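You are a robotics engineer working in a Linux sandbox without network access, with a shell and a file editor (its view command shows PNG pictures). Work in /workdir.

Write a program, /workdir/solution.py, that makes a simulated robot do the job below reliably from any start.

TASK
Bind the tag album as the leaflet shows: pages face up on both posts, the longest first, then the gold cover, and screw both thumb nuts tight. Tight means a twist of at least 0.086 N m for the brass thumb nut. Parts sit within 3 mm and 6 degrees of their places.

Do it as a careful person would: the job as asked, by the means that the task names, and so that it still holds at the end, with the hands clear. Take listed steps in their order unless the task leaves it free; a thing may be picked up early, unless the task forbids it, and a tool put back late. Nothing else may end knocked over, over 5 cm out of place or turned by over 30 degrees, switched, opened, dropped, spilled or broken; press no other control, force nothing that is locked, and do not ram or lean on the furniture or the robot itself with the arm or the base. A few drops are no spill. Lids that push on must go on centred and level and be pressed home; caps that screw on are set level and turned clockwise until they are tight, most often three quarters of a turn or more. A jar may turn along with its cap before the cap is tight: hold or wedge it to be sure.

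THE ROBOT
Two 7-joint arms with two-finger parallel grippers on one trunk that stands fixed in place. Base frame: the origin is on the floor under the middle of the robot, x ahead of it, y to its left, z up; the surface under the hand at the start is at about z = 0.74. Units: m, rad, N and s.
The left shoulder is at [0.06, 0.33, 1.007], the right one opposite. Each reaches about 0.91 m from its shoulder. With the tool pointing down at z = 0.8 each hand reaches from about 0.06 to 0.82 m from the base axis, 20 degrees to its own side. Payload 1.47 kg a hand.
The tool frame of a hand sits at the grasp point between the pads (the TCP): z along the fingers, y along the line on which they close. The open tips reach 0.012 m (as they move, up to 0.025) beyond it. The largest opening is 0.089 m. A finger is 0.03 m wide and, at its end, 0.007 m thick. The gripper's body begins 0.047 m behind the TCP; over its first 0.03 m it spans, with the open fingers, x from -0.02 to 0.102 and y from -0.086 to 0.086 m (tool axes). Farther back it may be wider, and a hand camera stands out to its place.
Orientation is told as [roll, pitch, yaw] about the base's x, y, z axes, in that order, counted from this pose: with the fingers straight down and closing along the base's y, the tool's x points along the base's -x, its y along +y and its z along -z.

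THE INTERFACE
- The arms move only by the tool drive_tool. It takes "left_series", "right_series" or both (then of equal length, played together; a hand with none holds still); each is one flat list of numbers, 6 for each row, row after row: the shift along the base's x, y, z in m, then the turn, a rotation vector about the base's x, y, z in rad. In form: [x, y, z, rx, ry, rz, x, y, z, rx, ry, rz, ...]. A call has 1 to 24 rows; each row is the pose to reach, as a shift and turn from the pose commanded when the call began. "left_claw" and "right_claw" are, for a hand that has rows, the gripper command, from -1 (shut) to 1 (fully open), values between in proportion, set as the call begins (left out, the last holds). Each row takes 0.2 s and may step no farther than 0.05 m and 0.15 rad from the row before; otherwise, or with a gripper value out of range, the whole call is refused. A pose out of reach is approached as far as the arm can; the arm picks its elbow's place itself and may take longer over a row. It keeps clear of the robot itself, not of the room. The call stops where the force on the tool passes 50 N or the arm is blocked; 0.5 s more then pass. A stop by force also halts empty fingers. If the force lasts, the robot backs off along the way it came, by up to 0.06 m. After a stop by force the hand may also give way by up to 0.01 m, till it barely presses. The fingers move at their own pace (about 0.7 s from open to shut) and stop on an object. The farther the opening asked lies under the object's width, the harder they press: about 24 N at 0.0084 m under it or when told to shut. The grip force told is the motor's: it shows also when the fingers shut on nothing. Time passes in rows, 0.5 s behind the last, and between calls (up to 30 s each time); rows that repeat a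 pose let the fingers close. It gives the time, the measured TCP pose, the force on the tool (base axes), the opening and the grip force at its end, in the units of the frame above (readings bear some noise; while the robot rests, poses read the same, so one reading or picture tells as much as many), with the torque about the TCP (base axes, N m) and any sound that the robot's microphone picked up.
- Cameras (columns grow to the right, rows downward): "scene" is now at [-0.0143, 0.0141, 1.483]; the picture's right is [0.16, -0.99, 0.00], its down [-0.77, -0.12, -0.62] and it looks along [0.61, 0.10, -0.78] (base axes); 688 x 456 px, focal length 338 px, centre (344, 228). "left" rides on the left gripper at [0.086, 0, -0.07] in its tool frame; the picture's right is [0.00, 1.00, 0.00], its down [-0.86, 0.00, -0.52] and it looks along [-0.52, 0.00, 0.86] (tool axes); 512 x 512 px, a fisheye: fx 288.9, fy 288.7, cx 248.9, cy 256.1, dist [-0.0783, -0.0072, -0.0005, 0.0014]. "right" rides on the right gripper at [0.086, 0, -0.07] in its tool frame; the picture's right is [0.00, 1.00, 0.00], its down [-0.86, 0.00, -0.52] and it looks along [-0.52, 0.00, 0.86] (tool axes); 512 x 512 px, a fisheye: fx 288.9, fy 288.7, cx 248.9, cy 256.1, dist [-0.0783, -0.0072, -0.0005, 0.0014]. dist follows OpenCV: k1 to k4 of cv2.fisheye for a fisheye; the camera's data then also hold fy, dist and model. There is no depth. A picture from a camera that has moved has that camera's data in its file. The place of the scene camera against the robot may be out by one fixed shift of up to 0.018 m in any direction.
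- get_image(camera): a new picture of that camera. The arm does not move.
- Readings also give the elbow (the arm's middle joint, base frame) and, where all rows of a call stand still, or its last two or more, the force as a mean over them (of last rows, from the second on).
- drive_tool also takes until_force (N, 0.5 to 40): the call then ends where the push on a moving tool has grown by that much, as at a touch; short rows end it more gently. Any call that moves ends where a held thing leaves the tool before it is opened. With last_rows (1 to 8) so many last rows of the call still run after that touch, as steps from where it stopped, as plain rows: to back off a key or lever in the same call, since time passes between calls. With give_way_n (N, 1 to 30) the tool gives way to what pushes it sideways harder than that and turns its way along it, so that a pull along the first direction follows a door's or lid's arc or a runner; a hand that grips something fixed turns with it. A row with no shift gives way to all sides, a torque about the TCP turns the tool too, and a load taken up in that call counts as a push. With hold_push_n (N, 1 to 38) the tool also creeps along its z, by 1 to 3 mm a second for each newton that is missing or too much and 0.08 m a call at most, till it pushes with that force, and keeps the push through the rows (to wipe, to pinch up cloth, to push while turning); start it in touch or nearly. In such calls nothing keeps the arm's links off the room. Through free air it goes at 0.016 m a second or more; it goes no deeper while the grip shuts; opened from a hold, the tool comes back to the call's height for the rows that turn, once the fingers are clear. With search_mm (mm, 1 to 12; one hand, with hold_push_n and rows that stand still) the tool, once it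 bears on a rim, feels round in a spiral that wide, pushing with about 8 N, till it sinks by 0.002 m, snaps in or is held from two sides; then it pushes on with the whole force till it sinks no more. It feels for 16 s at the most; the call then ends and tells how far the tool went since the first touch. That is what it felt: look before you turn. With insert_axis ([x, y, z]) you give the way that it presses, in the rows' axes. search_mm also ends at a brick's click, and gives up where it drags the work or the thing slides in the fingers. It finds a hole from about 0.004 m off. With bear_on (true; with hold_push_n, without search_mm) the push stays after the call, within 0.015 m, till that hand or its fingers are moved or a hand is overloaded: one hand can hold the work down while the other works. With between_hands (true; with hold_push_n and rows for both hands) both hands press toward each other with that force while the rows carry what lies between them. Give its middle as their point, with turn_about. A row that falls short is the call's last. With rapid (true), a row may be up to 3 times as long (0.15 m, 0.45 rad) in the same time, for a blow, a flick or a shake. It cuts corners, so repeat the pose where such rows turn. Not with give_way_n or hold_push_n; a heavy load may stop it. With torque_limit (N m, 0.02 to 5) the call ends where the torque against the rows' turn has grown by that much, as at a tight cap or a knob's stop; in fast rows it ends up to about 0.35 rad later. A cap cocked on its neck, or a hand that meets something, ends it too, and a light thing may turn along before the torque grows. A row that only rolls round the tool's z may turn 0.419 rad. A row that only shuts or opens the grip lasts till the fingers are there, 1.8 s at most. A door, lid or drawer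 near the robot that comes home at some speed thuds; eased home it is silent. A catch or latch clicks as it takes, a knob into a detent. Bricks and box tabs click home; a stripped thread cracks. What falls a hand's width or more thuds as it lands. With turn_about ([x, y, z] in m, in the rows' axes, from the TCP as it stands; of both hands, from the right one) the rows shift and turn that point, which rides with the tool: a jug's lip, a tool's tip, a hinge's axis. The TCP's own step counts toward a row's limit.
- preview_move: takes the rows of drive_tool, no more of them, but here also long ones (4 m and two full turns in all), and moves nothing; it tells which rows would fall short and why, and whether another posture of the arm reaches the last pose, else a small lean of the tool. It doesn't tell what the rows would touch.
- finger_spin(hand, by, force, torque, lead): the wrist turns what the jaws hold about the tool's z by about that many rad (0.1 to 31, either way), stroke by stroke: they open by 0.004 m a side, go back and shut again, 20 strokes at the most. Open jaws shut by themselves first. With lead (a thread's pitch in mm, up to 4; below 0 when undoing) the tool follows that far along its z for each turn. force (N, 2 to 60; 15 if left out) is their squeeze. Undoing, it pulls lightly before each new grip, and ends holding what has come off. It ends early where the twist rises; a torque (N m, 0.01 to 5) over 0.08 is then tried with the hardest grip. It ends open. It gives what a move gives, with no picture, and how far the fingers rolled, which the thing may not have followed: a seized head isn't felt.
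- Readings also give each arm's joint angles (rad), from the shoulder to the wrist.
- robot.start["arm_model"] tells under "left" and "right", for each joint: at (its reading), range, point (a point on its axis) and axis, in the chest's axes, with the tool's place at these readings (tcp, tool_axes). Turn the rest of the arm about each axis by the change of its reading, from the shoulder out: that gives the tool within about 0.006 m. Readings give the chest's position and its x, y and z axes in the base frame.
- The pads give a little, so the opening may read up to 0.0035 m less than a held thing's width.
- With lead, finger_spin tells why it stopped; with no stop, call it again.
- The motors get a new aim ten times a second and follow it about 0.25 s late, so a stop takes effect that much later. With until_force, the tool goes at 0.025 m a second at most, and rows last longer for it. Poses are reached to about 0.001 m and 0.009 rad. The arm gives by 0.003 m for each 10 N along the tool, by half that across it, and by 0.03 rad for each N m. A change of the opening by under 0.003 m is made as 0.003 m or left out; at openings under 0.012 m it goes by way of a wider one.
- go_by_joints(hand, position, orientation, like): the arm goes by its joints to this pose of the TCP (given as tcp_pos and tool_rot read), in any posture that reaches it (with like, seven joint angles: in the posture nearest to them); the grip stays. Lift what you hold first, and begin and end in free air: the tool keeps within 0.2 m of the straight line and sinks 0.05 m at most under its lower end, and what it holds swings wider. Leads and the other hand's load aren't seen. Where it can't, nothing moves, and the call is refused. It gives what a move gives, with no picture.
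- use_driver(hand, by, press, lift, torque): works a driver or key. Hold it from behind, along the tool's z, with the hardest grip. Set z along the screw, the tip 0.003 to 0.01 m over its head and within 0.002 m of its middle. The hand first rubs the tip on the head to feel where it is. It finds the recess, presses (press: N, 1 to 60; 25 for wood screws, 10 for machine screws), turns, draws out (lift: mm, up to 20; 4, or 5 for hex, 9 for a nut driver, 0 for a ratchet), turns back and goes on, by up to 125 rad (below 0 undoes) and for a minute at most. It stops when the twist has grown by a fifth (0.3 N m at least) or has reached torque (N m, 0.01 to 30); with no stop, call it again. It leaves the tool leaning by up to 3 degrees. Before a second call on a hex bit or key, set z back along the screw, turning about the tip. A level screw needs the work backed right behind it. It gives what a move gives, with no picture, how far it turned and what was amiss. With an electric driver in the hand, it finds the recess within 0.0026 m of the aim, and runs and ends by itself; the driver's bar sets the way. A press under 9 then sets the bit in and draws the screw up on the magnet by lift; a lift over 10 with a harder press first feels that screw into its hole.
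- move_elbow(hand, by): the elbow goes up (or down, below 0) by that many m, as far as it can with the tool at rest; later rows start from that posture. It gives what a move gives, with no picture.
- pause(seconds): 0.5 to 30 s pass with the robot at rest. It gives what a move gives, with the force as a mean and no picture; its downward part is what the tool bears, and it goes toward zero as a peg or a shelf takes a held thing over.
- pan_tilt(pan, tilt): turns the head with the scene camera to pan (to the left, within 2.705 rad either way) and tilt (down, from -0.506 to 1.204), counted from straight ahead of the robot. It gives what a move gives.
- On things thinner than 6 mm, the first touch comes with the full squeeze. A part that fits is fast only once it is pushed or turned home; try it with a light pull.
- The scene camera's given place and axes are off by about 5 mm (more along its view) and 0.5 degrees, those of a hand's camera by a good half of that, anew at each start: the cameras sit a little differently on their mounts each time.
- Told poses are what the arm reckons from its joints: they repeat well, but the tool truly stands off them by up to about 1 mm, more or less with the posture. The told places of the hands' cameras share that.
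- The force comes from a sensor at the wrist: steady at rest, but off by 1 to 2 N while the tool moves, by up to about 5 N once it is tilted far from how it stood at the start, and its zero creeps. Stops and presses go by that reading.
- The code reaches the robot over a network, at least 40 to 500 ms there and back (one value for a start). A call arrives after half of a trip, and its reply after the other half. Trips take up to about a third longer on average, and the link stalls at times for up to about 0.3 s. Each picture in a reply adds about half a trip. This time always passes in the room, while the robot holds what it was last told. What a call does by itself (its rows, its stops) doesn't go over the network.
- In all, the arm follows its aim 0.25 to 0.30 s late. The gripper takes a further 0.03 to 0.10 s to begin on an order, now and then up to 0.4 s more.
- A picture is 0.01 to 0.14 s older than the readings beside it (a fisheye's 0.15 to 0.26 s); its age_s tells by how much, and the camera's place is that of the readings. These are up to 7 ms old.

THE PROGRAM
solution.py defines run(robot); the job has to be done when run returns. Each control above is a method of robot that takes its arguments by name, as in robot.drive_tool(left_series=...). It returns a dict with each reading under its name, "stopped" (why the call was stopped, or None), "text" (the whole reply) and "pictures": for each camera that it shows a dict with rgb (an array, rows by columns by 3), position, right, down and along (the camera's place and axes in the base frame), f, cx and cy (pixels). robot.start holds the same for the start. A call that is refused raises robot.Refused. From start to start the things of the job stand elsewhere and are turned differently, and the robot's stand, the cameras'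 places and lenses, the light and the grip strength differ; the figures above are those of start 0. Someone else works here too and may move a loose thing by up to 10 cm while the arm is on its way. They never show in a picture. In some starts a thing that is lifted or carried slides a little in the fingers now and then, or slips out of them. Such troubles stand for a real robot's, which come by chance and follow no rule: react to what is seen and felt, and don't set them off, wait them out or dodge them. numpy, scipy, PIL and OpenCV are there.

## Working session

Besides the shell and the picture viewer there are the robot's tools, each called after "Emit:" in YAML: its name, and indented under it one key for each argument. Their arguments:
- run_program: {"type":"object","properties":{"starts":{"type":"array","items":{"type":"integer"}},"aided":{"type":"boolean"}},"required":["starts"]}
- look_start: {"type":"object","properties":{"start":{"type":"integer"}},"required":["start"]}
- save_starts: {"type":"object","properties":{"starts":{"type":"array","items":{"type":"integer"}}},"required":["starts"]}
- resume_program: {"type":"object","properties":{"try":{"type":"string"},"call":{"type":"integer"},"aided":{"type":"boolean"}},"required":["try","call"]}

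Start 0 reads:
time: 0.0
left_tcp_pos: [0.4853, 0.2224, 0.9825]
left_tool_rot: [0.0, 0.0, 0.0]
left_contact_force: [0.0, 0.0, 0.0]
left_wrist_torque: [0.0, 0.0, 0.0]
left_width: 0.0887
left_grasp_force: 0.0
left_joint angles: [1.653, -0.433, -1.243, 2.1, -0.436, 1.223, -2.543]
left_elbow: [0.1179, 0.4331, 1.28]
right_tcp_pos: [0.446, -0.1232, 1.0046]
right_tool_rot: [-0.002, 0.0, 0.0]
right_contact_force: [0.0, 0.0, 0.0]
right_wrist_torque: [0.0, 0.0, 0.0]
right_width: 0.0887
right_grasp_force: 0.0
right_joint angles: [0.733, -0.131, -0.229, 2.07, -0.033, 1.199, -2.623]
right_elbow: [0.077, -0.3298, 1.304]
chest position: [0.0001, 0.0001, 1.007]
chest axes: [[1.0, 0.0, 0.0], [0.0, 1.0, 0.0], [0.0, 0.0, 1.0]]
head pan, tilt: [0.161, 0.902]
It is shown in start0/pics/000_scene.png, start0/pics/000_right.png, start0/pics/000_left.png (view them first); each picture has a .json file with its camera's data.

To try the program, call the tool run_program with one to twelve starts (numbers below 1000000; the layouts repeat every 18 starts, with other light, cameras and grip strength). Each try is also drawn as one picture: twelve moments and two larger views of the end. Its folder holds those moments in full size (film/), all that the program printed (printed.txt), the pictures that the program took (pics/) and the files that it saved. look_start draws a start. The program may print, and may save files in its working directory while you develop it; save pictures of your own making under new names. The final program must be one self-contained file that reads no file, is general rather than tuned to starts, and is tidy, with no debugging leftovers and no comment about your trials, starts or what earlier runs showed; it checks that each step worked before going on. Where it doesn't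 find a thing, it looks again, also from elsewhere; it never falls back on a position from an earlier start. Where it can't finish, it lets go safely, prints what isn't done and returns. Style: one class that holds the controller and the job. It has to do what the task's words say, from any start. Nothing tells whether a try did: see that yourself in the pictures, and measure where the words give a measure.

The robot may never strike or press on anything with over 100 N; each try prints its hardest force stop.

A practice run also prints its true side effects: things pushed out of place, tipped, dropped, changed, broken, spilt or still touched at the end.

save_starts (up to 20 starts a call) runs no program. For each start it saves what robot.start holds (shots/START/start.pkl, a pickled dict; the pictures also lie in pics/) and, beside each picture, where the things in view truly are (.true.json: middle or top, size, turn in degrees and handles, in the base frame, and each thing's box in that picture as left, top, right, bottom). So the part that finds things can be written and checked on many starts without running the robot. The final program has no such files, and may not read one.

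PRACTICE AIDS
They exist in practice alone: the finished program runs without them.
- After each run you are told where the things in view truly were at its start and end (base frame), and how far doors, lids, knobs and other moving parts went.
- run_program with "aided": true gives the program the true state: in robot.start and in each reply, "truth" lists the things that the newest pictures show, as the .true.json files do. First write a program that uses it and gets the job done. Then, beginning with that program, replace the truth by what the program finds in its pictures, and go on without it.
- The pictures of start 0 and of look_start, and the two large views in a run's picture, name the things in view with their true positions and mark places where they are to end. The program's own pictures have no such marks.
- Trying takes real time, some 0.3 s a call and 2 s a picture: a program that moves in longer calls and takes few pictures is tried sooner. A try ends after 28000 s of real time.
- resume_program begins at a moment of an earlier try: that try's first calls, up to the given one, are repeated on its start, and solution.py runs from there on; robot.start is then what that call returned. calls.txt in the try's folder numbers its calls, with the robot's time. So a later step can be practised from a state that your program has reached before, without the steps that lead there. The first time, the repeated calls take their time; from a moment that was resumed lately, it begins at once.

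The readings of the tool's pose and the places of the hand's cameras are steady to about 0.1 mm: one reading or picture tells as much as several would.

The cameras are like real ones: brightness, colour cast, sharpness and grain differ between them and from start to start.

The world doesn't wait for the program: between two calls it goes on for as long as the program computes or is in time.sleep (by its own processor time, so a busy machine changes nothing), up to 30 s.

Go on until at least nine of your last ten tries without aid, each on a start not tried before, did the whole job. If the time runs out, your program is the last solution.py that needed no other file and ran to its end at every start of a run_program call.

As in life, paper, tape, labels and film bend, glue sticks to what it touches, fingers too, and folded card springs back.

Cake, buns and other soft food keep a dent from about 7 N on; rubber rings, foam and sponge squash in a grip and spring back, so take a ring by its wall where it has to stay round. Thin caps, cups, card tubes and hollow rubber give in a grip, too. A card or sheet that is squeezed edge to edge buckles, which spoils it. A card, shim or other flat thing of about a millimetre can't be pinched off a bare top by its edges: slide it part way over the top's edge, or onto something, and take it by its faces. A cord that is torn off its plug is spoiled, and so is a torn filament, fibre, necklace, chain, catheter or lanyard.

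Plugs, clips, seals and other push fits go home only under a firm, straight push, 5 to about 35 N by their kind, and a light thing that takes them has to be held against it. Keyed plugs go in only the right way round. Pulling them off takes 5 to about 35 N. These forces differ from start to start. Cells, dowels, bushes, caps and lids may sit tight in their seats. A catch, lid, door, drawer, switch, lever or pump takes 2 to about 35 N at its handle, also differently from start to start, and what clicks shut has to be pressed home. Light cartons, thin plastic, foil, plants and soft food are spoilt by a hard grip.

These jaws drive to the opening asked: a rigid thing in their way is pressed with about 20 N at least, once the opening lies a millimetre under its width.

```bash
cd /workdir; ls -laR . | head -50; cat start0/pics/*.json; nproc; free -g; python3 -c "import cv2,scipy,numpy,sys;print(cv2.__version__,scipy.__version__,numpy.__version__,sys.version)"
```

```text
.:
total 16
drwxr-xr-x  4 agent agent 4096 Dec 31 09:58 .
drwxr-xr-x 22 root  root  4096 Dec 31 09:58 ..
drwxr-xr-x  2 agent agent 4096 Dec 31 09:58 pics
drwxr-xr-x  3 agent agent 4096 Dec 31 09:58 start0

./pics:
total 8
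drwxr-xr-x 2 agent agent 4096 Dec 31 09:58 .
drwxr-xr-x 4 agent agent 4096 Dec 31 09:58 ..

./start0:
total 12
drwxr-xr-x 3 agent agent 4096 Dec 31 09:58 .
drwxr-xr-x 4 agent agent 4096 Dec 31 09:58 ..
drwxr-xr-x 2 agent agent 4096 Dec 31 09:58 pics

./start0/pics:
total 1116
drwxr-xr-x 2 agent agent   4096 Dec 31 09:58 .
drwxr-xr-x 3 agent agent   4096 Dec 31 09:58 ..
-rw-r--r-- 1 agent agent    271 Jan  1  1970 000_left.json
-rw-r--r-- 1 agent agent 320933 Jan  1  1970 000_left.png
-rw-r--r-- 1 agent agent    274 Jan  1  1970 000_right.json
-rw-r--r-- 1 agent agent 327262 Jan  1  1970 000_right.png
-rw-r--r-- 1 agent agent    194 Jan  1  1970 000_scene.json
-rw-r--r-- 1 agent agent 469160 Jan  1  1970 000_scene.png
{"position": [0.3992, 0.2234, 1.0525], "right": [0.0002, 1.0, 0.0001], "down": [0.8555, -0.0002, 0.5178], "along": [0.5178, -0.0, -0.8555], "f": 288.9, "cx": 248.9, "cy": 256.1, "fy": 288.7, "dist": [-0.0783, -0.0072, -0.0005, 0.0014], "model": "fisheye", "age_s": 0.158}{"position": [0.3589, -0.1233, 1.0753], "right": [-0.0007, 1.0, -0.0012], "down": [0.856, 0.0013, 0.5171], "along": [0.5171, -0.0006, -0.856], "f": 288.9, "cx": 248.9, "cy": 256.1, "fy": 288.7, "dist": [-0.0783, -0.0072, -0.0005, 0.0014], "model": "fisheye", "age_s": 0.243}{"position": [-0.0143, 0.0141, 1.483], "right": [0.1594, -0.9872, 0.0], "down": [-0.7746, -0.125, -0.62], "along": [0.612, 0.0988, -0.7846], "f": 337.6, "cx": 344.0, "cy": 228.0, "age_s": 0.041}2
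               total        used        free      shared  buff/cache   available
Mem:               3           0           3           0           0           3
Swap:              0           0           0
4.12.0 1.16.1 2.3.5 3.13.15 (main, Aug  5 2026, 12:25:43) [GCC 15.3.0]
```

View /workdir/start0/pics/000_scene.png

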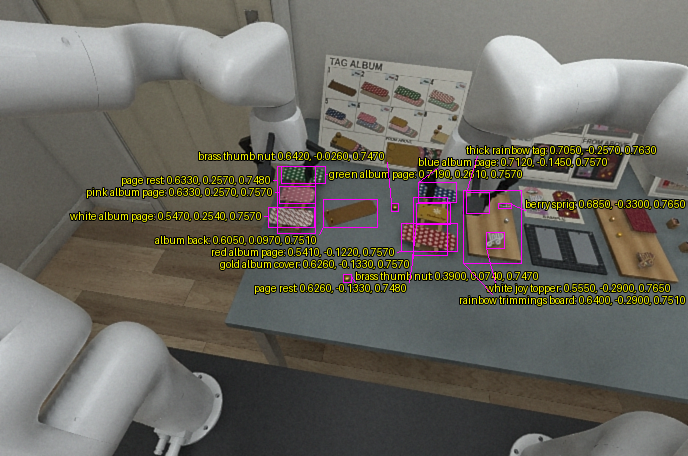

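View /workdir/start0/pics/000_right.png

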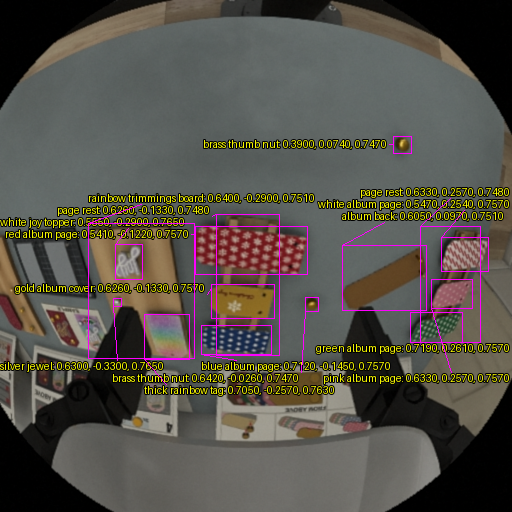

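View /workdir/start0/pics/000_left.png

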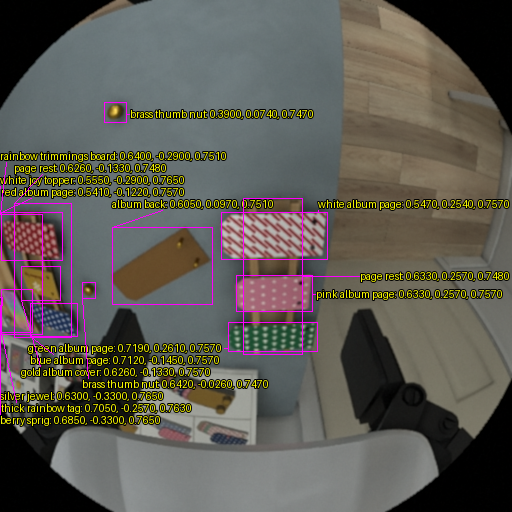

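Emit:
save_starts:
  starts: [0,1,2,3,4,5,6,7,8,9,10,11,12,13,14,15,16,17]

```text
shots/0: start.pkl, pics/000_scene.true.json, pics/000_right.true.json, pics/000_left.true.json
shots/1: start.pkl, pics/000_scene.true.json, pics/000_right.true.json, pics/000_left.true.json
shots/2: start.pkl, pics/000_scene.true.json, pics/000_right.true.json, pics/000_left.true.json
shots/3: start.pkl, pics/000_scene.true.json, pics/000_right.true.json, pics/000_left.true.json
shots/4: start.pkl, pics/000_scene.true.json, pics/000_right.true.json, pics/000_left.true.json
shots/5: start.pkl, pics/000_scene.true.json, pics/000_right.true.json, pics/000_left.true.json
shots/6: start.pkl, pics/000_scene.true.json, pics/000_right.true.json, pics/000_left.true.json
shots/7: start.pkl, pics/000_scene.true.json, pics/000_right.true.json, pics/000_left.true.json
shots/8: start.pkl, pics/000_scene.true.json, pics/000_right.true.json, pics/000_left.true.json
shots/9: start.pkl, pics/000_scene.true.json, pics/000_right.true.json, pics/000_left.true.json
shots/10: start.pkl, pics/000_scene.true.json, pics/000_right.true.json, pics/000_left.true.json
shots/11: start.pkl, pics/000_scene.true.json, pics/000_right.true.json, pics/000_left.true.json
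shots/12: start.pkl, pics/000_scene.true.json, pics/000_right.true.json, pics/000_left.true.json
shots/13: start.pkl, pics/000_scene.true.json, pics/000_right.true.json, pics/000_left.true.json
shots/14: start.pkl, pics/000_scene.true.json, pics/000_right.true.json, pics/000_left.true.json
shots/15: start.pkl, pics/000_scene.true.json, pics/000_right.true.json, pics/000_left.true.json
shots/16: start.pkl, pics/000_scene.true.json, pics/000_right.true.json, pics/000_left.true.json
shots/17: start.pkl, pics/000_scene.true.json, pics/000_right.true.json, pics/000_left.true.json
```

```bash
cd /workdir; ls -R . | head -60
```

```text
.:
pics
shots
start0

./pics:

./shots:
0
1
10
11
12
13
14
15
16
17
2
3
4
5
6
7
8
9

./shots/0:
pics
start.pkl

./shots/0/pics:
000_left.json
000_left.png
000_left.true.json
000_right.json
000_right.png
000_right.true.json
000_scene.json
000_scene.png
000_scene.true.json

./shots/1:
pics
start.pkl

./shots/1/pics:
000_left.json
000_left.png
000_left.true.json
000_right.json
000_right.png
000_right.true.json
000_scene.json
000_scene.png
000_scene.true.json

./shots/10:
pics
start.pkl
```

```bash
cd /workdir; cat shots/0/pics/000_scene.true.json; echo; python3 -c "
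import pickle
d=pickle.load(open('shots/0/start.pkl','rb'))
for k,v in d.items():
    if k!='pictures': print(repr(k),v)
for k,v in d['pictures'].items():
    print(k,{a:(b if a!='rgb' else b.shape) for a,b in v.items()})
"
```

```text
{"time_s": 0.0, "things": [{"name": "album back", "centre": [0.605, 0.097, 0.751], "size": [0.152, 0.056, 0.023], "yaw": -59.0, "tilt": 0, "foot_top_z": [0.74, 0.763], "box": [323, 199, 377, 227]}, {"name": "red album page", "centre": [0.541, -0.122, 0.757], "size": [0.141, 0.056, 0.002], "yaw": -98.0, "tilt": 0, "foot_top_z": [0.756, 0.758], "box": [401, 223, 457, 251]}, {"name": "green album page", "centre": [0.719, 0.261, 0.757], "size": [0.13, 0.056, 0.002], "yaw": -88.0, "tilt": 0, "foot_top_z": [0.756, 0.758], "box": [281, 166, 325, 183]}, {"name": "white album page", "centre": [0.547, 0.254, 0.757], "size": [0.119, 0.056, 0.002], "yaw": -88.0, "tilt": 0, "foot_top_z": [0.756, 0.758], "box": [268, 207, 314, 227]}, {"name": "blue album page", "centre": [0.712, -0.145, 0.757], "size": [0.108, 0.056, 0.002], "yaw": -98.0, "tilt": 0, "foot_top_z": [0.756, 0.758], "box": [418, 182, 456, 202]}, {"name": "pink album page", "centre": [0.633, 0.257, 0.757], "size": [0.097, 0.056, 0.002], "yaw": -88.0, "tilt": 0, "foot_top_z": [0.756, 0.758], "box": [279, 186, 315, 203]}, {"name": "gold album cover", "centre": [0.626, -0.133, 0.757], "size": [0.086, 0.056, 0.002], "yaw": -98.0, "tilt": 0, "foot_top_z": [0.756, 0.758], "box": [416, 203, 450, 224]}, {"name": "brass thumb nut", "centre": [0.39, 0.074, 0.747], "size": [0.018, 0.018, 0.014], "yaw": 51.0, "tilt": 0, "foot_top_z": [0.74, 0.754], "box": [343, 274, 351, 282]}, {"name": "brass thumb nut", "centre": [0.642, -0.026, 0.747], "size": [0.018, 0.018, 0.014], "yaw": 168.0, "tilt": 0, "foot_top_z":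 [0.74, 0.754], "box": [391, 203, 398, 211]}, {"name": "page rest", "centre": [0.633, 0.257, 0.748], "size": [0.068, 0.25, 0.016], "yaw": -88.0, "tilt": 0, "foot_top_z": [0.74, 0.756], "box": [277, 166, 315, 233]}, {"name": "white joy topper", "centre": [0.555, -0.29, 0.765], "size": [0.049, 0.052, 0.005], "yaw": -90.0, "tilt": 0, "foot_top_z": [0.762, 0.767], "box": [486, 232, 504, 248]}, {"name": "page rest", "centre": [0.626, -0.133, 0.748], "size": [0.068, 0.25, 0.016], "yaw": -98.0, "tilt": 0, "foot_top_z": [0.74, 0.756], "box": [413, 197, 447, 255]}, {"name": "rainbow trimmings board", "centre": [0.64, -0.29, 0.751], "size": [0.13, 0.26, 0.022], "yaw": -90.0, "tilt": 0, "foot_top_z": [0.74, 0.762], "box": [463, 190, 521, 263]}, {"name": "silver jewel", "centre": [0.63, -0.33, 0.765], "size": [0.012, 0.012, 0.006], "yaw": -90.0, "tilt": 0, "foot_top_z": [0.762, 0.769]}, {"name": "thick rainbow tag", "centre": [0.705, -0.257, 0.763], "size": [0.058, 0.106, 0.002], "yaw": -90.0, "tilt": 0, "foot_top_z": [0.762, 0.764], "box": [466, 192, 489, 213]}, {"name": "berry sprig", "centre": [0.685, -0.33, 0.765], "size": [0.035, 0.015, 0.005], "yaw": -90.0, "tilt": 0, "foot_top_z": [0.762, 0.767], "box": [498, 203, 511, 208]}]}
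'stopped' None
'text' time: 0.0
left_tcp_pos: [0.4853, 0.2224, 0.9825]
left_tool_rot: [0.0, 0.0, 0.0]
left_contact_force: [0.0, 0.0, 0.0]
left_wrist_torque: [0.0, 0.0, 0.0]
left_width: 0.0887
left_grasp_force: 0.0
left_joint angles: [1.653, -0.433, -1.243, 2.1, -0.436, 1.223, -2.543]
left_elbow: [0.1179, 0.4331, 1.28]
right_tcp_pos: [0.446, -0.1232, 1.0046]
right_tool_rot: [-0.002, 0.0, 0.0]
right_contact_force: [0.0, 0.0, 0.0]
right_wrist_torque: [0.0, 0.0, 0.0]
right_width: 0.0887
right_grasp_force: 0.0
right_joint angles: [0.733, -0.131, -0.229, 2.07, -0.033, 1.199, -2.623]
right_elbow: [0.077, -0.3298, 1.304]
chest position: [0.0001, 0.0001, 1.007]
chest axes: [[1.0, 0.0, 0.0], [0.0, 1.0, 0.0], [0.0, 0.0, 1.0]]
head pan, tilt: [0.161, 0.902]
'time' 0.0
'left_tcp_pos' [0.4853, 0.2224, 0.9825]
'left_tool_rot' [0.0, 0.0, 0.0]
'left_contact_force' [0.0, 0.0, 0.0]
'left_wrist_torque' [0.0, 0.0, 0.0]
'left_width' 0.0887
'left_grasp_force' 0.0
'left_joint angles' [1.653, -0.433, -1.243, 2.1, -0.436, 1.223, -2.543]
'left_elbow' [0.1179, 0.4331, 1.28]
'right_tcp_pos' [0.446, -0.1232, 1.0046]
'right_tool_rot' [-0.002, 0.0, 0.0]
'right_contact_force' [0.0, 0.0, 0.0]
'right_wrist_torque' [0.0, 0.0, 0.0]
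'right_width' 0.0887
'right_grasp_force' 0.0
'right_joint angles' [0.733, -0.131, -0.229, 2.07, -0.033, 1.199, -2.623]
'right_elbow' [0.077, -0.3298, 1.304]
'chest position' [0.0001, 0.0001, 1.007]
'chest axes' [[1.0, 0.0, 0.0], [0.0, 1.0, 0.0], [0.0, 0.0, 1.0]]
'head pan, tilt' [0.161, 0.902]
'arm_model' {'left': {'at': [1.65283, -0.43319, -1.24267, 2.09911, -0.43616, 1.22295, -2.54329], 'range': [[-3.05433, 3.05433], [-2.02458, 2.05949], [-3.05433, 3.05433], [-0.05236, 3.15905], [-3.05433, 3.05433], [-1.65806, 3.10669], [-3.05433, 3.05433]], 'point': [[0.06, 0.33, 0.0], [0.06, 0.33, 0.0], [0.0701, 0.4526, 0.2659], [0.1183, 0.4332, 0.273], [0.4226, 0.2654, 0.2224], [0.4226, 0.2654, 0.2224], [0.4854, 0.2225, 0.1254]], 'axis': [[0.0, 0.0, -1.0], [0.9966, -0.0819, 0.0], [-0.0344, -0.4183, -0.9076], [0.3916, 0.8299, -0.3973], [-0.7768, 0.5296, 0.3407], [0.5633, 0.8263, -0.0002], [0.0, 0.0002, 1.0]], 'slides': [False, False, False, False, False, False, False], 'tcp': [0.4854, 0.2225, -0.0244], 'tool_axes': [[-1.0, 0.0001, 0.0], [0.0001, 1.0, -0.0002], [0.0, -0.0002, -1.0]]}, 'right': {'at': [0.73321, -0.1302, -0.22846, 2.07066, -0.03229, 1.19922, -2.62358], 'range': [[-3.05433, 3.05433], [-2.02458, 2.05949], [-3.05433, 3.05433], [-0.05236, 3.15905], [-3.05433, 3.05433], [-1.65806, 3.10669], [-3.05433, 3.05433]], 'point': [[0.06, -0.33, 0.0], [0.06, -0.33, 0.0], [0.0317, -0.3555, 0.2905], [0.0774, -0.3304, 0.2972], [0.3802, -0.1605, 0.2445], [0.3802, -0.1605, 0.2445], [0.4461, -0.123, 0.1474]], 'axis': [[0.0, 0.0, 1.0], [-0.6693, 0.743, 0.0], [-0.0965, -0.0869, 0.9915], [-0.4851, 0.874, 0.0294], [0.809, 0.4613, -0.3643], [-0.4956, 0.8686, -0.0007], [-0.0007, -0.0012, -1.0]], 'slides': [False, False, False, False, False, False, False], 'tcp': [0.446, -0.1231, -0.0024], 'tool_axes':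 [[-1.0, -0.0005, 0.0007], [-0.0005, 1.0, -0.0012], [-0.0007, -0.0012, -1.0]]}}
scene {'position': array([-0.0143,  0.0141,  1.483 ]), 'right': array([ 0.1594, -0.9872,  0.    ]), 'down': array([-0.7746, -0.125 , -0.62  ]), 'along': array([ 0.612 ,  0.0988, -0.7846]), 'f': 337.6, 'cx': 344.0, 'cy': 228.0, 'age_s': 0.041, 'rgb': (456, 688, 3)}
right {'position': array([ 0.3589, -0.1233,  1.0753]), 'right': array([-7.0e-04,  1.0e+00, -1.2e-03]), 'down': array([0.856 , 0.0013, 0.5171]), 'along': array([ 5.171e-01, -6.000e-04, -8.560e-01]), 'f': 288.9, 'cx': 248.9, 'cy': 256.1, 'fy': 288.7, 'dist': array([-0.0783, -0.0072, -0.0005,  0.0014]), 'model': 'fisheye', 'age_s': 0.243, 'rgb': (512, 512, 3)}
left {'position': array([0.3992, 0.2234, 1.0525]), 'right': array([2.e-04, 1.e+00, 1.e-04]), 'down': array([ 8.555e-01, -2.000e-04,  5.178e-01]), 'along': array([ 0.5178, -0.    , -0.8555]), 'f': 288.9, 'cx': 248.9, 'cy': 256.1, 'fy': 288.7, 'dist': array([-0.0783, -0.0072, -0.0005,  0.0014]), 'model': 'fisheye', 'age_s': 0.158, 'rgb': (512, 512, 3)}
```

```bash
cd /workdir; mkdir -p my; python3 -c "
import cv2,numpy as np
for n,rng in enumerate([range(0,9),range(9,18)]):
    ims=[cv2.imread(f'shots/{i}/pics/000_scene.png') for i in rng]
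    cv2.imwrite(f'my/scenes{n}.png',np.vstack([np.hstack(ims[r*3:r*3+3]) for r in range(3)]))
"
```

```text
(no output)
```

View /workdir/my/scenes0.png

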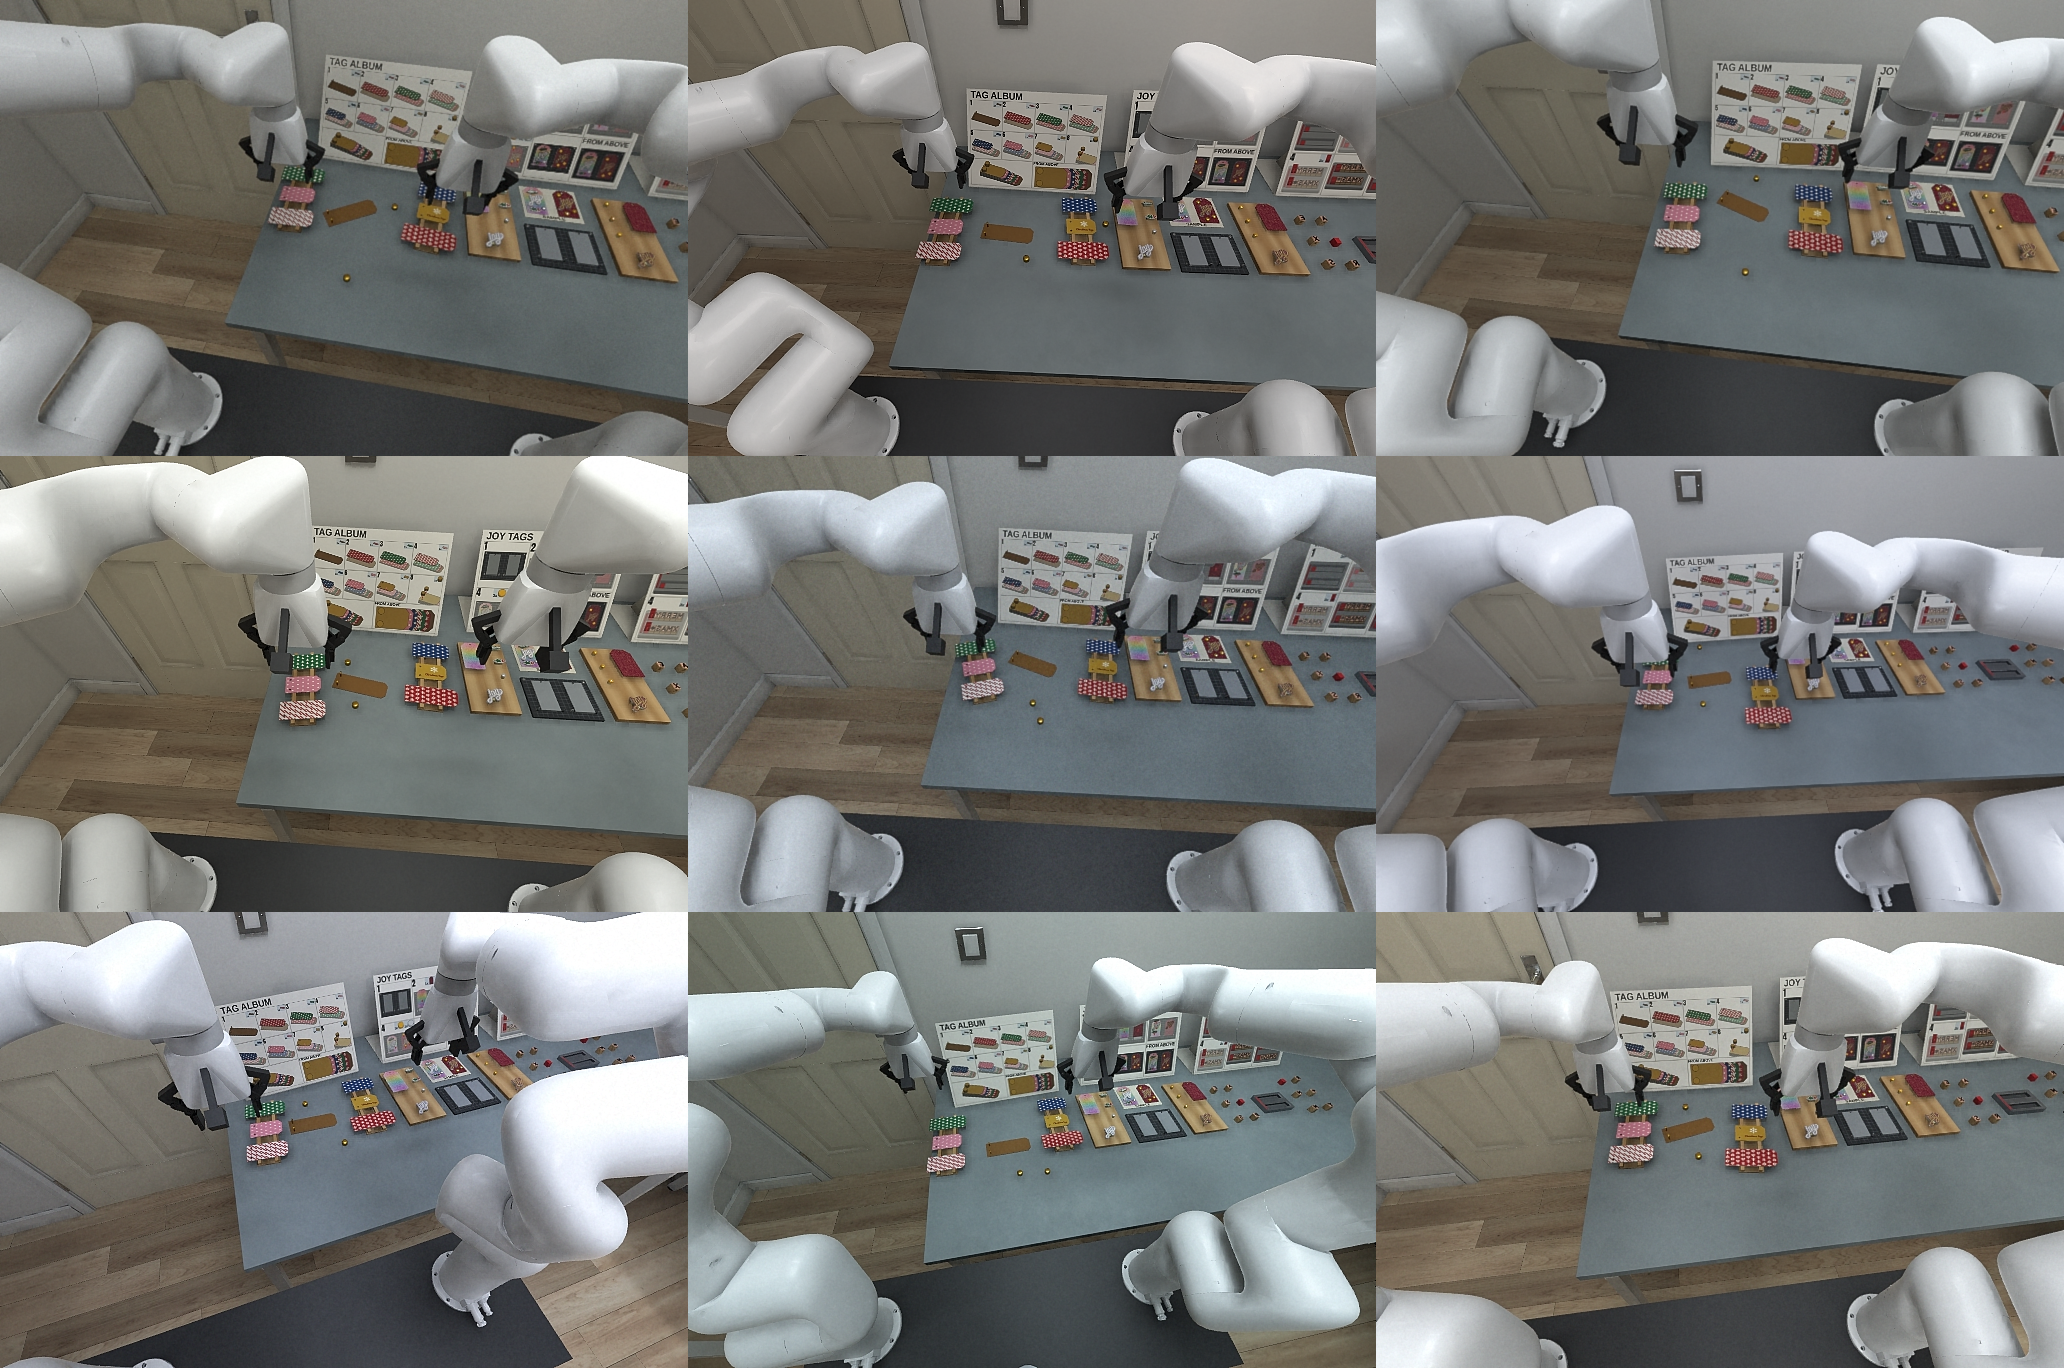

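View /workdir/my/scenes1.png

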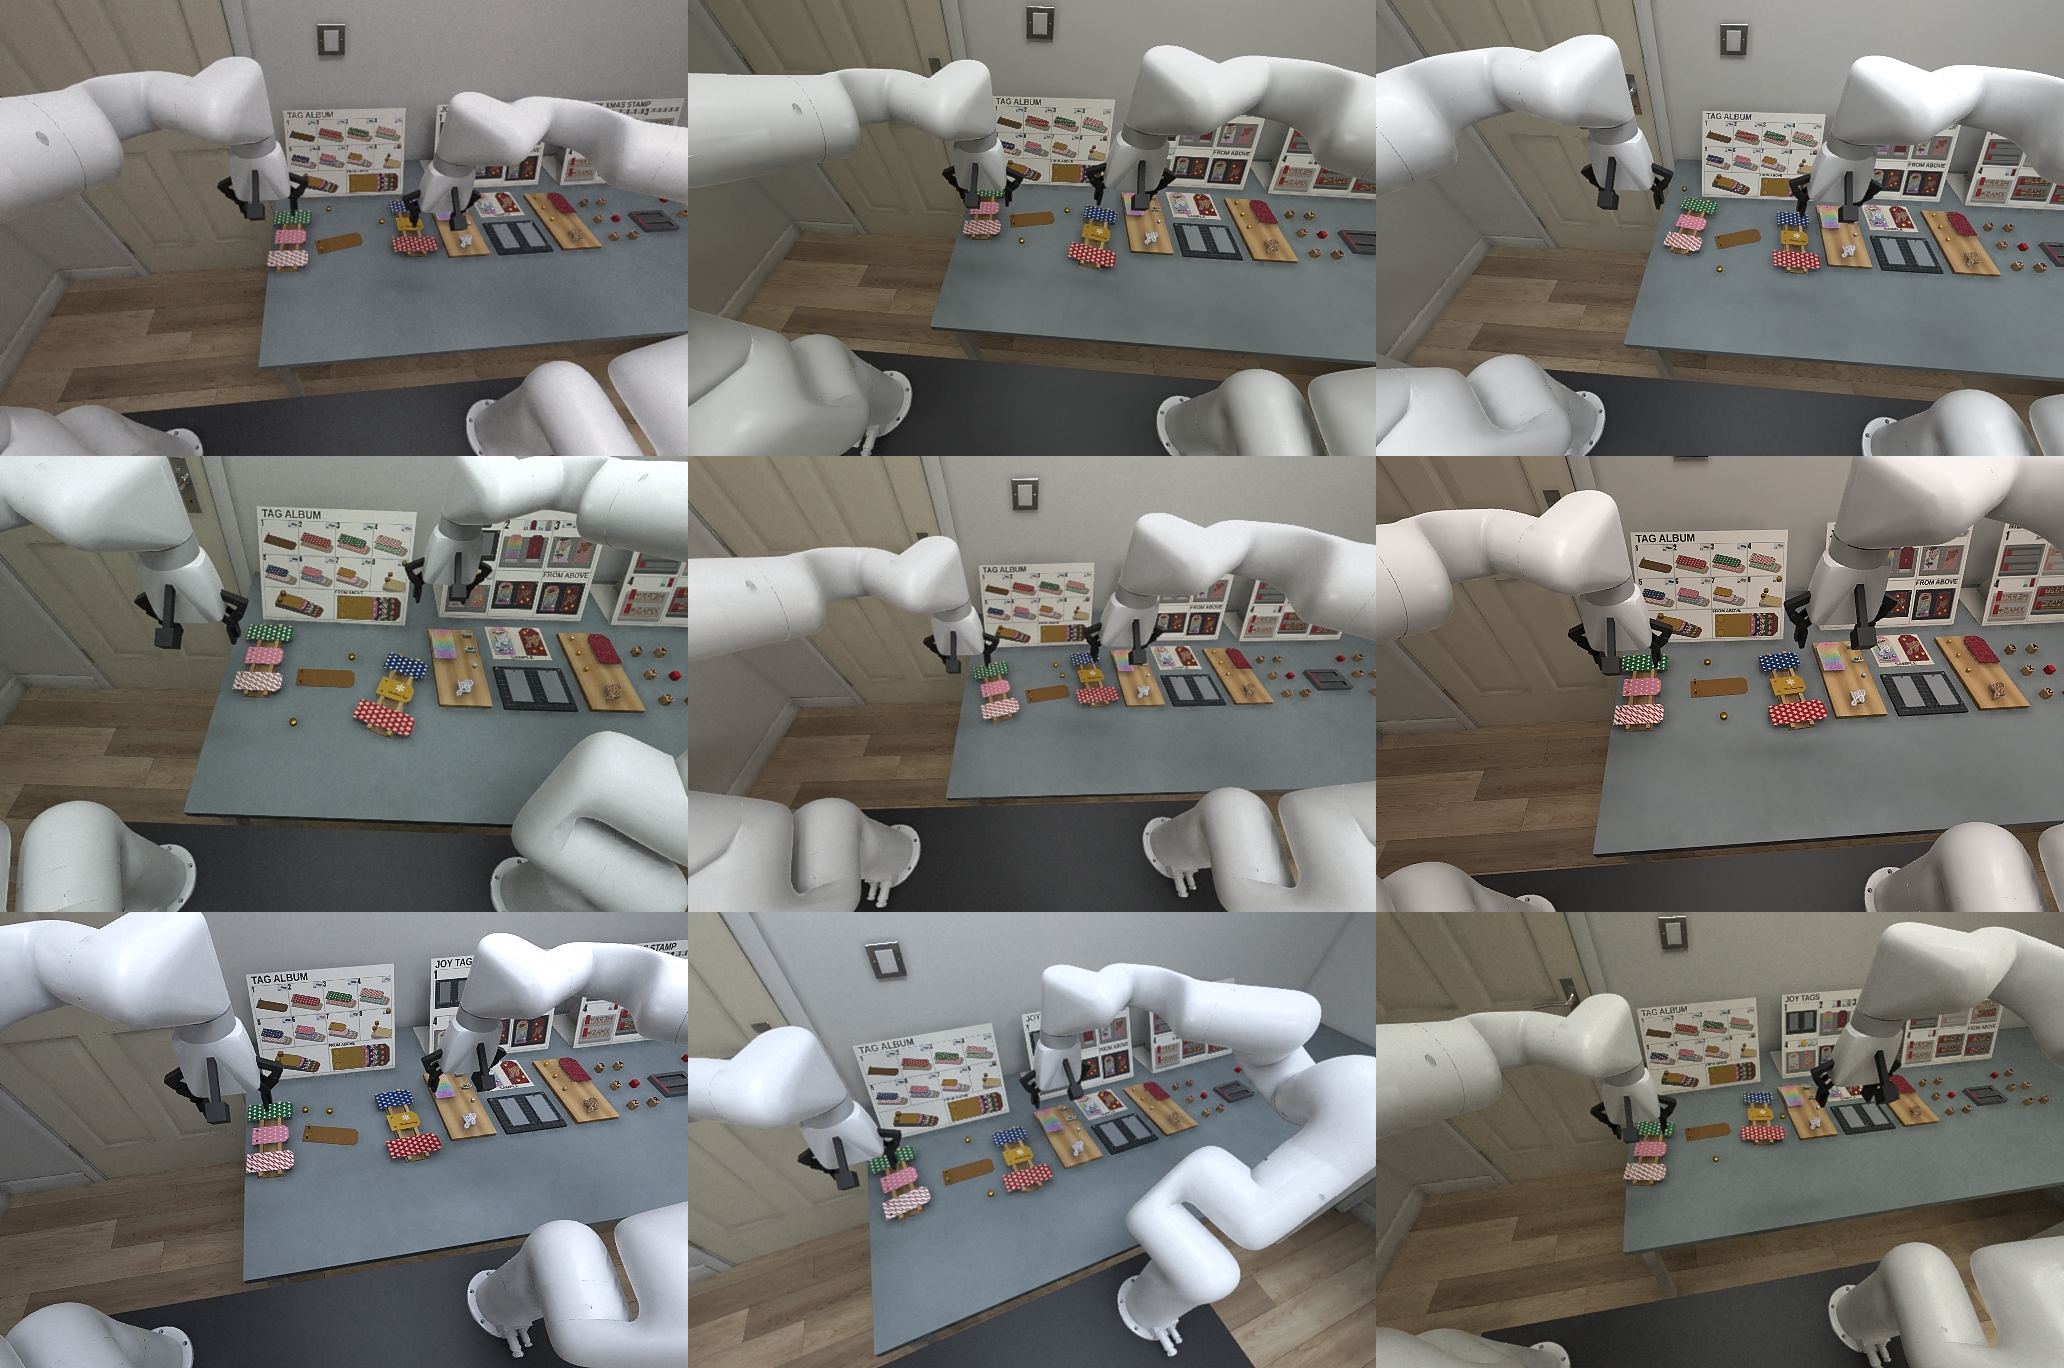

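```bash
cd /workdir; cat > util.py <<'E'
import json,pickle,numpy as np
def truth(i):
    out={}
    for c in ['scene','left','right']:
        for t in json.load(open(f'shots/{i}/pics/000_{c}.true.json'))['things']:
            out[(t['name'],tuple(t['centre']))]=t
    return list(out.values())
def start(i): return pickle.load(open(f'shots/{i}/start.pkl','rb'))
E
python3 -c "
from util import *
for i in range(18):
    T=truth(i); s=start(i)
    print(i,'L',s['left_tcp_pos'],s['left_tool_rot'],'R',s['right_tcp_pos'],s['right_tool_rot'],s['chest position'])
    print('   J',s['left_joint angles'],s['right_joint angles'])
    print('   ',' '.join('%s(%.3f,%.3f,%d)'%(t['name'].split()[0],*t['centre'][:2],t['yaw']) for t in T if 'album' in t['name'] or 'thumb' in t['name']), [t['foot_top_z'] for t in T if 'back' in t['name']])
print({(t['name'],tuple(t['size'])) for i in range(18) for t in truth(i)})
"
```

```text
0 L [0.4853, 0.2224, 0.9825] [0.0, 0.0, 0.0] R [0.446, -0.1232, 1.0046] [-0.002, 0.0, 0.0] [0.0001, 0.0001, 1.007]
   J [1.653, -0.433, -1.243, 2.1, -0.436, 1.223, -2.543] [0.733, -0.131, -0.229, 2.07, -0.033, 1.199, -2.623]
    album(0.605,0.097,-59) red(0.541,-0.122,-98) green(0.719,0.261,-88) white(0.547,0.254,-88) blue(0.712,-0.145,-98) pink(0.633,0.257,-88) gold(0.626,-0.133,-98) brass(0.390,0.074,51) brass(0.642,-0.026,168) [[0.74, 0.763]]
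1 L [0.5235, 0.2352, 0.9877] [0.002, 0.0, 0.0] R [0.4213, -0.1914, 1.036] [0.0, 0.0, 0.0] [0.0002, -0.0, 1.0069]
   J [-1.152, 0.841, 1.778, 1.92, -0.822, 1.489, -2.328] [1.349, -0.483, -0.803, 2.145, -0.351, 1.36, -2.459]
    album(0.570,0.098,-95) red(0.507,-0.119,-90) green(0.660,0.279,-90) white(0.488,0.280,-90) blue(0.679,-0.118,-90) pink(0.574,0.279,-90) gold(0.593,-0.119,-90) brass(0.479,0.038,-18) brass(0.616,-0.195,153) [[0.74, 0.763]]
2 L [0.4212, 0.1905, 1.0737] [-0.002, 0.0, 0.0] R [0.483, -0.2328, 1.0048] [0.002, 0.0, 0.001] [-0.0001, -0.0001, 1.0069]
   J [1.346, -0.471, -0.77, 2.039, -0.323, 1.459, -2.471] [1.379, -0.305, -1.04, 2.079, -0.278, 1.232, -2.688]
    album(0.593,0.024,-114) red(0.481,-0.175,-91) green(0.622,0.199,-87) white(0.450,0.189,-87) blue(0.653,-0.179,-91) pink(0.536,0.194,-87) gold(0.567,-0.177,-91) brass(0.375,0.003,29) brass(0.706,-0.008,-177) [[0.74, 0.763]]
3 L [0.3722, 0.1214, 1.0726] [0.0, 0.0, 0.0] R [0.4, -0.2322, 1.0705] [0.0, -0.002, 0.002] [-0.0001, 0.0001, 1.0071]
   J [1.063, -0.384, -0.386, 2.087, -0.143, 1.414, -2.416] [1.342, -0.665, -0.761, 2.131, -0.44, 1.529, -2.424]
    album(0.585,0.019,-102) red(0.550,-0.173,-95) green(0.651,0.189,-82) white(0.481,0.166,-82) blue(0.721,-0.187,-95) pink(0.566,0.177,-82) gold(0.636,-0.180,-95) brass(0.667,0.060,154) brass(0.513,0.029,-119) [[0.74, 0.763]]
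4 L [0.4283, 0.1751, 1.0301] [0.0, 0.0, 0.0] R [0.4211, -0.1921, 1.0664] [0.0, 0.0, 0.0] [-0.0001, 0.0, 1.0071]
   J [1.26, -0.377, -0.738, 2.128, -0.26, 1.307, -2.513] [1.424, -0.518, -0.824, 2.059, -0.375, 1.459, -2.428]
    album(0.634,0.028,-112) red(0.536,-0.180,-96) green(0.682,0.216,-74) white(0.517,0.168,-74) blue(0.707,-0.196,-96) pink(0.600,0.192,-74) gold(0.621,-0.188,-96) brass(0.482,0.021,-97) brass(0.424,-0.003,-126) [[0.74, 0.763]]
5 L [0.371, 0.1247, 1.0691] [0.002, 0.0, -0.002] R [0.4209, -0.1934, 1.0127] [0.0, -0.002, 0.0] [-0.0001, -0.0, 1.0072]
   J [1.065, -0.394, -0.391, 2.103, -0.15, 1.407, -2.416] [1.408, -0.52, -0.867, 2.204, -0.403, 1.311, -2.421]
    album(0.610,0.007,-82) red(0.446,-0.172,-91) green(0.704,0.182,-92) white(0.532,0.188,-92) blue(0.618,-0.176,-91) pink(0.618,0.185,-92) gold(0.532,-0.174,-91) brass(0.771,0.042,-113) brass(0.505,0.031,-162) [[0.74, 0.763]]
6 L [0.3884, 0.0493, 1.0823] [0.0, -0.002, 0.0] R [0.4623, -0.409, 1.0527] [0.003, 0.0, -0.007] [0.0, -0.0, 1.0069]
   J [0.642, -0.159, 0.059, 1.883, 0.009, 1.417, -2.443] [-1.049, -0.33, 0.731, 2.035, 0.227, 1.363, 2.756]
    album(0.621,-0.135,-93) red(0.558,-0.318,-93) green(0.716,0.000,-97) white(0.545,0.020,-97) blue(0.730,-0.328,-93) pink(0.631,0.010,-97) gold(0.644,-0.323,-93) brass(0.709,-0.131,-128) brass(0.510,-0.206,-148) [[0.74, 0.763]]
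7 L [0.601, 0.1877, 0.9784] [0.0, 0.0, 0.002] R [0.4814, -0.2542, 1.0172] [0.0, 0.0, 0.0] [0.0, -0.0, 1.0069]
   J [-0.047, 0.312, 0.356, 1.63, -0.115, 1.22, -2.806] [1.361, -0.365, -1.037, 2.065, -0.326, 1.285, -2.691]
    album(0.519,-0.031,-88) red(0.509,-0.220,-90) green(0.650,0.173,-90) white(0.478,0.175,-90) blue(0.681,-0.220,-90) pink(0.564,0.174,-90) gold(0.595,-0.220,-90) brass(0.397,-0.144,-138) brass(0.406,-0.056,-66) [[0.74, 0.763]]
8 L [0.5242, 0.1551, 0.9748] [0.0, 0.001, 0.0] R [0.4103, -0.2136, 1.0303] [-0.002, 0.0, 0.0] [0.0001, -0.0, 1.0071]
   J [0.176, 0.086, 0.192, 1.918, -0.017, 1.14, -2.768] [1.386, -0.613, -0.833, 2.204, -0.447, 1.398, -2.405]
    album(0.626,0.010,-77) red(0.491,-0.153,-98) green(0.717,0.163,-93) white(0.545,0.171,-93) blue(0.661,-0.178,-98) pink(0.631,0.167,-93) gold(0.576,-0.165,-98) brass(0.521,-0.011,-14) brass(0.715,0.014,-33) [[0.74, 0.763]]
9 L [0.4481, 0.1141, 1.0512] [0.002, 0.002, -0.005] R [0.4512, -0.2524, 0.9896] [0.002, -0.002, 0.0] [-0.0001, 0.0001, 1.0069]
   J [0.559, -0.119, -0.047, 1.929, -0.007, 1.333, -2.634] [1.611, -0.77, -1.112, 2.189, -0.684, 1.403, -2.365]
    album(0.598,-0.040,-79) red(0.562,-0.278,-92) green(0.709,0.111,-93) white(0.537,0.120,-93) blue(0.734,-0.285,-92) pink(0.623,0.115,-93) gold(0.648,-0.281,-92) brass(0.678,-0.192,-72) brass(0.752,-0.013,83) [[0.74, 0.763]]
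10 L [0.443, 0.133, 1.0153] [0.002, 0.002, 0.0] R [0.4328, -0.164, 1.0475] [0.0, -0.002, 0.0] [0.0, 0.0001, 1.007]
   J [0.761, -0.161, -0.265, 2.07, -0.045, 1.229, -2.628] [1.489, -0.424, -0.888, 2.051, -0.332, 1.379, -2.429]
    album(0.624,0.042,-78) red(0.483,-0.152,-102) green(0.734,0.215,-85) white(0.562,0.200,-85) blue(0.651,-0.189,-102) pink(0.648,0.208,-85) gold(0.567,-0.171,-102) brass(0.526,0.068,87) brass(0.671,-0.078,-46) [[0.74, 0.763]]
11 L [0.4076, 0.2186, 1.08] [0.002, 0.0, -0.002] R [0.4306, -0.172, 1.0556] [-0.002, -0.004, 0.002] [0.0001, -0.0001, 1.0071]
   J [0.646, -0.4, -0.267, 2.094, -0.105, 1.436, -2.731] [1.471, -0.449, -0.867, 2.044, -0.346, 1.407, -2.429]
    album(0.602,0.001,-71) red(0.518,-0.178,-92) green(0.732,0.147,-100) white(0.563,0.178,-100) blue(0.690,-0.183,-92) pink(0.648,0.162,-100) gold(0.604,-0.181,-92) brass(0.474,0.054,-32) brass(0.831,0.218,-27) [[0.74, 0.763]]
12 L [0.3936, 0.2432, 1.0475] [0.0, 0.0, 0.002] R [0.5869, -0.1901, 0.9837] [-0.002, -0.005, 0.002] [0.0, 0.0001, 1.007]
   J [1.108, -0.607, -0.648, 2.231, -0.354, 1.428, -2.536] [-0.593, 0.403, 1.021, 1.682, -0.363, 1.257, -2.637]
    album(0.539,0.061,-90) red(0.416,-0.087,-111) green(0.683,0.226,-91) white(0.511,0.230,-91) blue(0.576,-0.149,-111) pink(0.597,0.228,-91) gold(0.496,-0.118,-111) brass(0.611,-0.006,180) brass(0.401,0.128,-55) [[0.74, 0.763]]
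13 L [0.4372, 0.1519, 1.0043] [0.0, 0.0, 0.002] R [0.4166, -0.2019, 1.0429] [0.0, -0.002, 0.002] [0.0, 0.0, 1.007]
   J [1.154, -0.251, -0.649, 2.14, -0.162, 1.208, -2.562] [1.342, -0.529, -0.792, 2.149, -0.374, 1.395, -2.452]
    album(0.523,-0.066,-81) red(0.502,-0.234,-85) green(0.623,0.138,-76) white(0.456,0.095,-76) blue(0.673,-0.218,-85) pink(0.539,0.116,-76) gold(0.588,-0.226,-85) brass(0.601,-0.124,23) brass(0.653,-0.103,150) [[0.74, 0.763]]
14 L [0.444, 0.1322, 1.01] [-0.001, -0.002, 0.002] R [0.4102, -0.2147, 1.076] [0.0, 0.0, 0.0] [0.0001, -0.0, 1.0069]
   J [0.89, -0.162, -0.387, 2.08, -0.066, 1.213, -2.609] [1.337, -0.574, -0.759, 2.08, -0.384, 1.503, -2.45]
    album(0.581,-0.043,-88) red(0.477,-0.232,-85) green(0.669,0.158,-91) white(0.497,0.160,-91) blue(0.648,-0.215,-85) pink(0.583,0.159,-91) gold(0.563,-0.224,-85) brass(0.670,-0.015,151) brass(0.484,-0.047,-152) [[0.74, 0.763]]
15 L [0.3747, 0.1138, 1.0702] [0.0, 0.0, 0.0] R [0.4563, -0.3204, 0.9772] [0.0, 0.0, 0.0] [0.0, -0.0, 1.007]
   J [0.81, -0.333, -0.173, 2.077, -0.058, 1.395, -2.485] [1.33, -0.646, -1.087, 2.238, -0.588, 1.295, -2.62]
    album(0.535,-0.054,-105) red(0.454,-0.267,-87) green(0.636,0.105,-92) white(0.465,0.111,-92) blue(0.626,-0.257,-87) pink(0.551,0.108,-92) gold(0.540,-0.262,-87) brass(0.636,0.007,-127) brass(0.620,-0.062,-88) [[0.74, 0.763]]
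16 L [0.4418, 0.139, 0.9994] [0.0, 0.0, 0.002] R [0.4962, -0.2902, 1.0075] [0.0, 0.0, 0.002] [-0.0001, 0.0, 1.0069]
   J [1.07, -0.192, -0.564, 2.121, -0.11, 1.187, -2.583] [-1.419, 0.812, 1.916, 2.007, -0.754, 1.503, -2.445]
    album(0.562,-0.054,-91) red(0.467,-0.208,-91) green(0.680,0.151,-82) white(0.510,0.126,-82) blue(0.639,-0.211,-91) pink(0.595,0.138,-82) gold(0.553,-0.210,-91) brass(0.684,-0.080,-26) brass(0.460,-0.093,145) [[0.74, 0.763]]
17 L [0.455, 0.0848, 0.9933] [0.0, 0.0, 0.0] R [0.3945, -0.3357, 1.0812] [-0.001, 0.0, 0.0] [-0.0001, -0.0, 1.007]
   J [0.476, -0.031, 0.079, 2.0, 0.003, 1.173, -2.587] [1.321, -0.92, -0.808, 2.121, -0.623, 1.726, -2.494]
    album(0.649,-0.083,-87) red(0.600,-0.260,-99) green(0.676,0.089,-101) white(0.507,0.121,-101) blue(0.770,-0.286,-99) pink(0.591,0.105,-101) gold(0.685,-0.273,-99) brass(0.527,-0.091,100) brass(0.673,-0.351,7) [[0.74, 0.763]]
{('red album page', (0.141, 0.056, 0.002)), ('blue album page', (0.108, 0.056, 0.002)), ('album back', (0.152, 0.056, 0.023)), ('green album page', (0.13, 0.056, 0.002)), ('white album page', (0.119, 0.056, 0.002)), ('brass thumb nut', (0.018, 0.018, 0.014)), ('page rest', (0.068, 0.25, 0.016)), ('pink album page', (0.097, 0.056, 0.002)), ('thick rainbow tag', (0.058, 0.106, 0.002)), ('rainbow trimmings board', (0.13, 0.26, 0.022)), ('silver jewel', (0.012, 0.012, 0.006)), ('fir sprig', (0.034, 0.016, 0.005)), ('gold album cover', (0.086, 0.056, 0.002)), ('berry sprig', (0.035, 0.015, 0.005)), ('white joy topper', (0.049, 0.052, 0.005))}
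```

```bash
cd /workdir; python3 -c "
import cv2,numpy as np
a=cv2.imread('shots/12/pics/000_scene.png')[40:300,220:450]
b=cv2.imread('shots/14/pics/000_scene.png')[40:300,230:460]
cv2.imwrite('my/a.png',cv2.resize(np.hstack([a,b]),None,fx=4,fy=4,interpolation=cv2.INTER_CUBIC))
"
```

```text
(no output)
```

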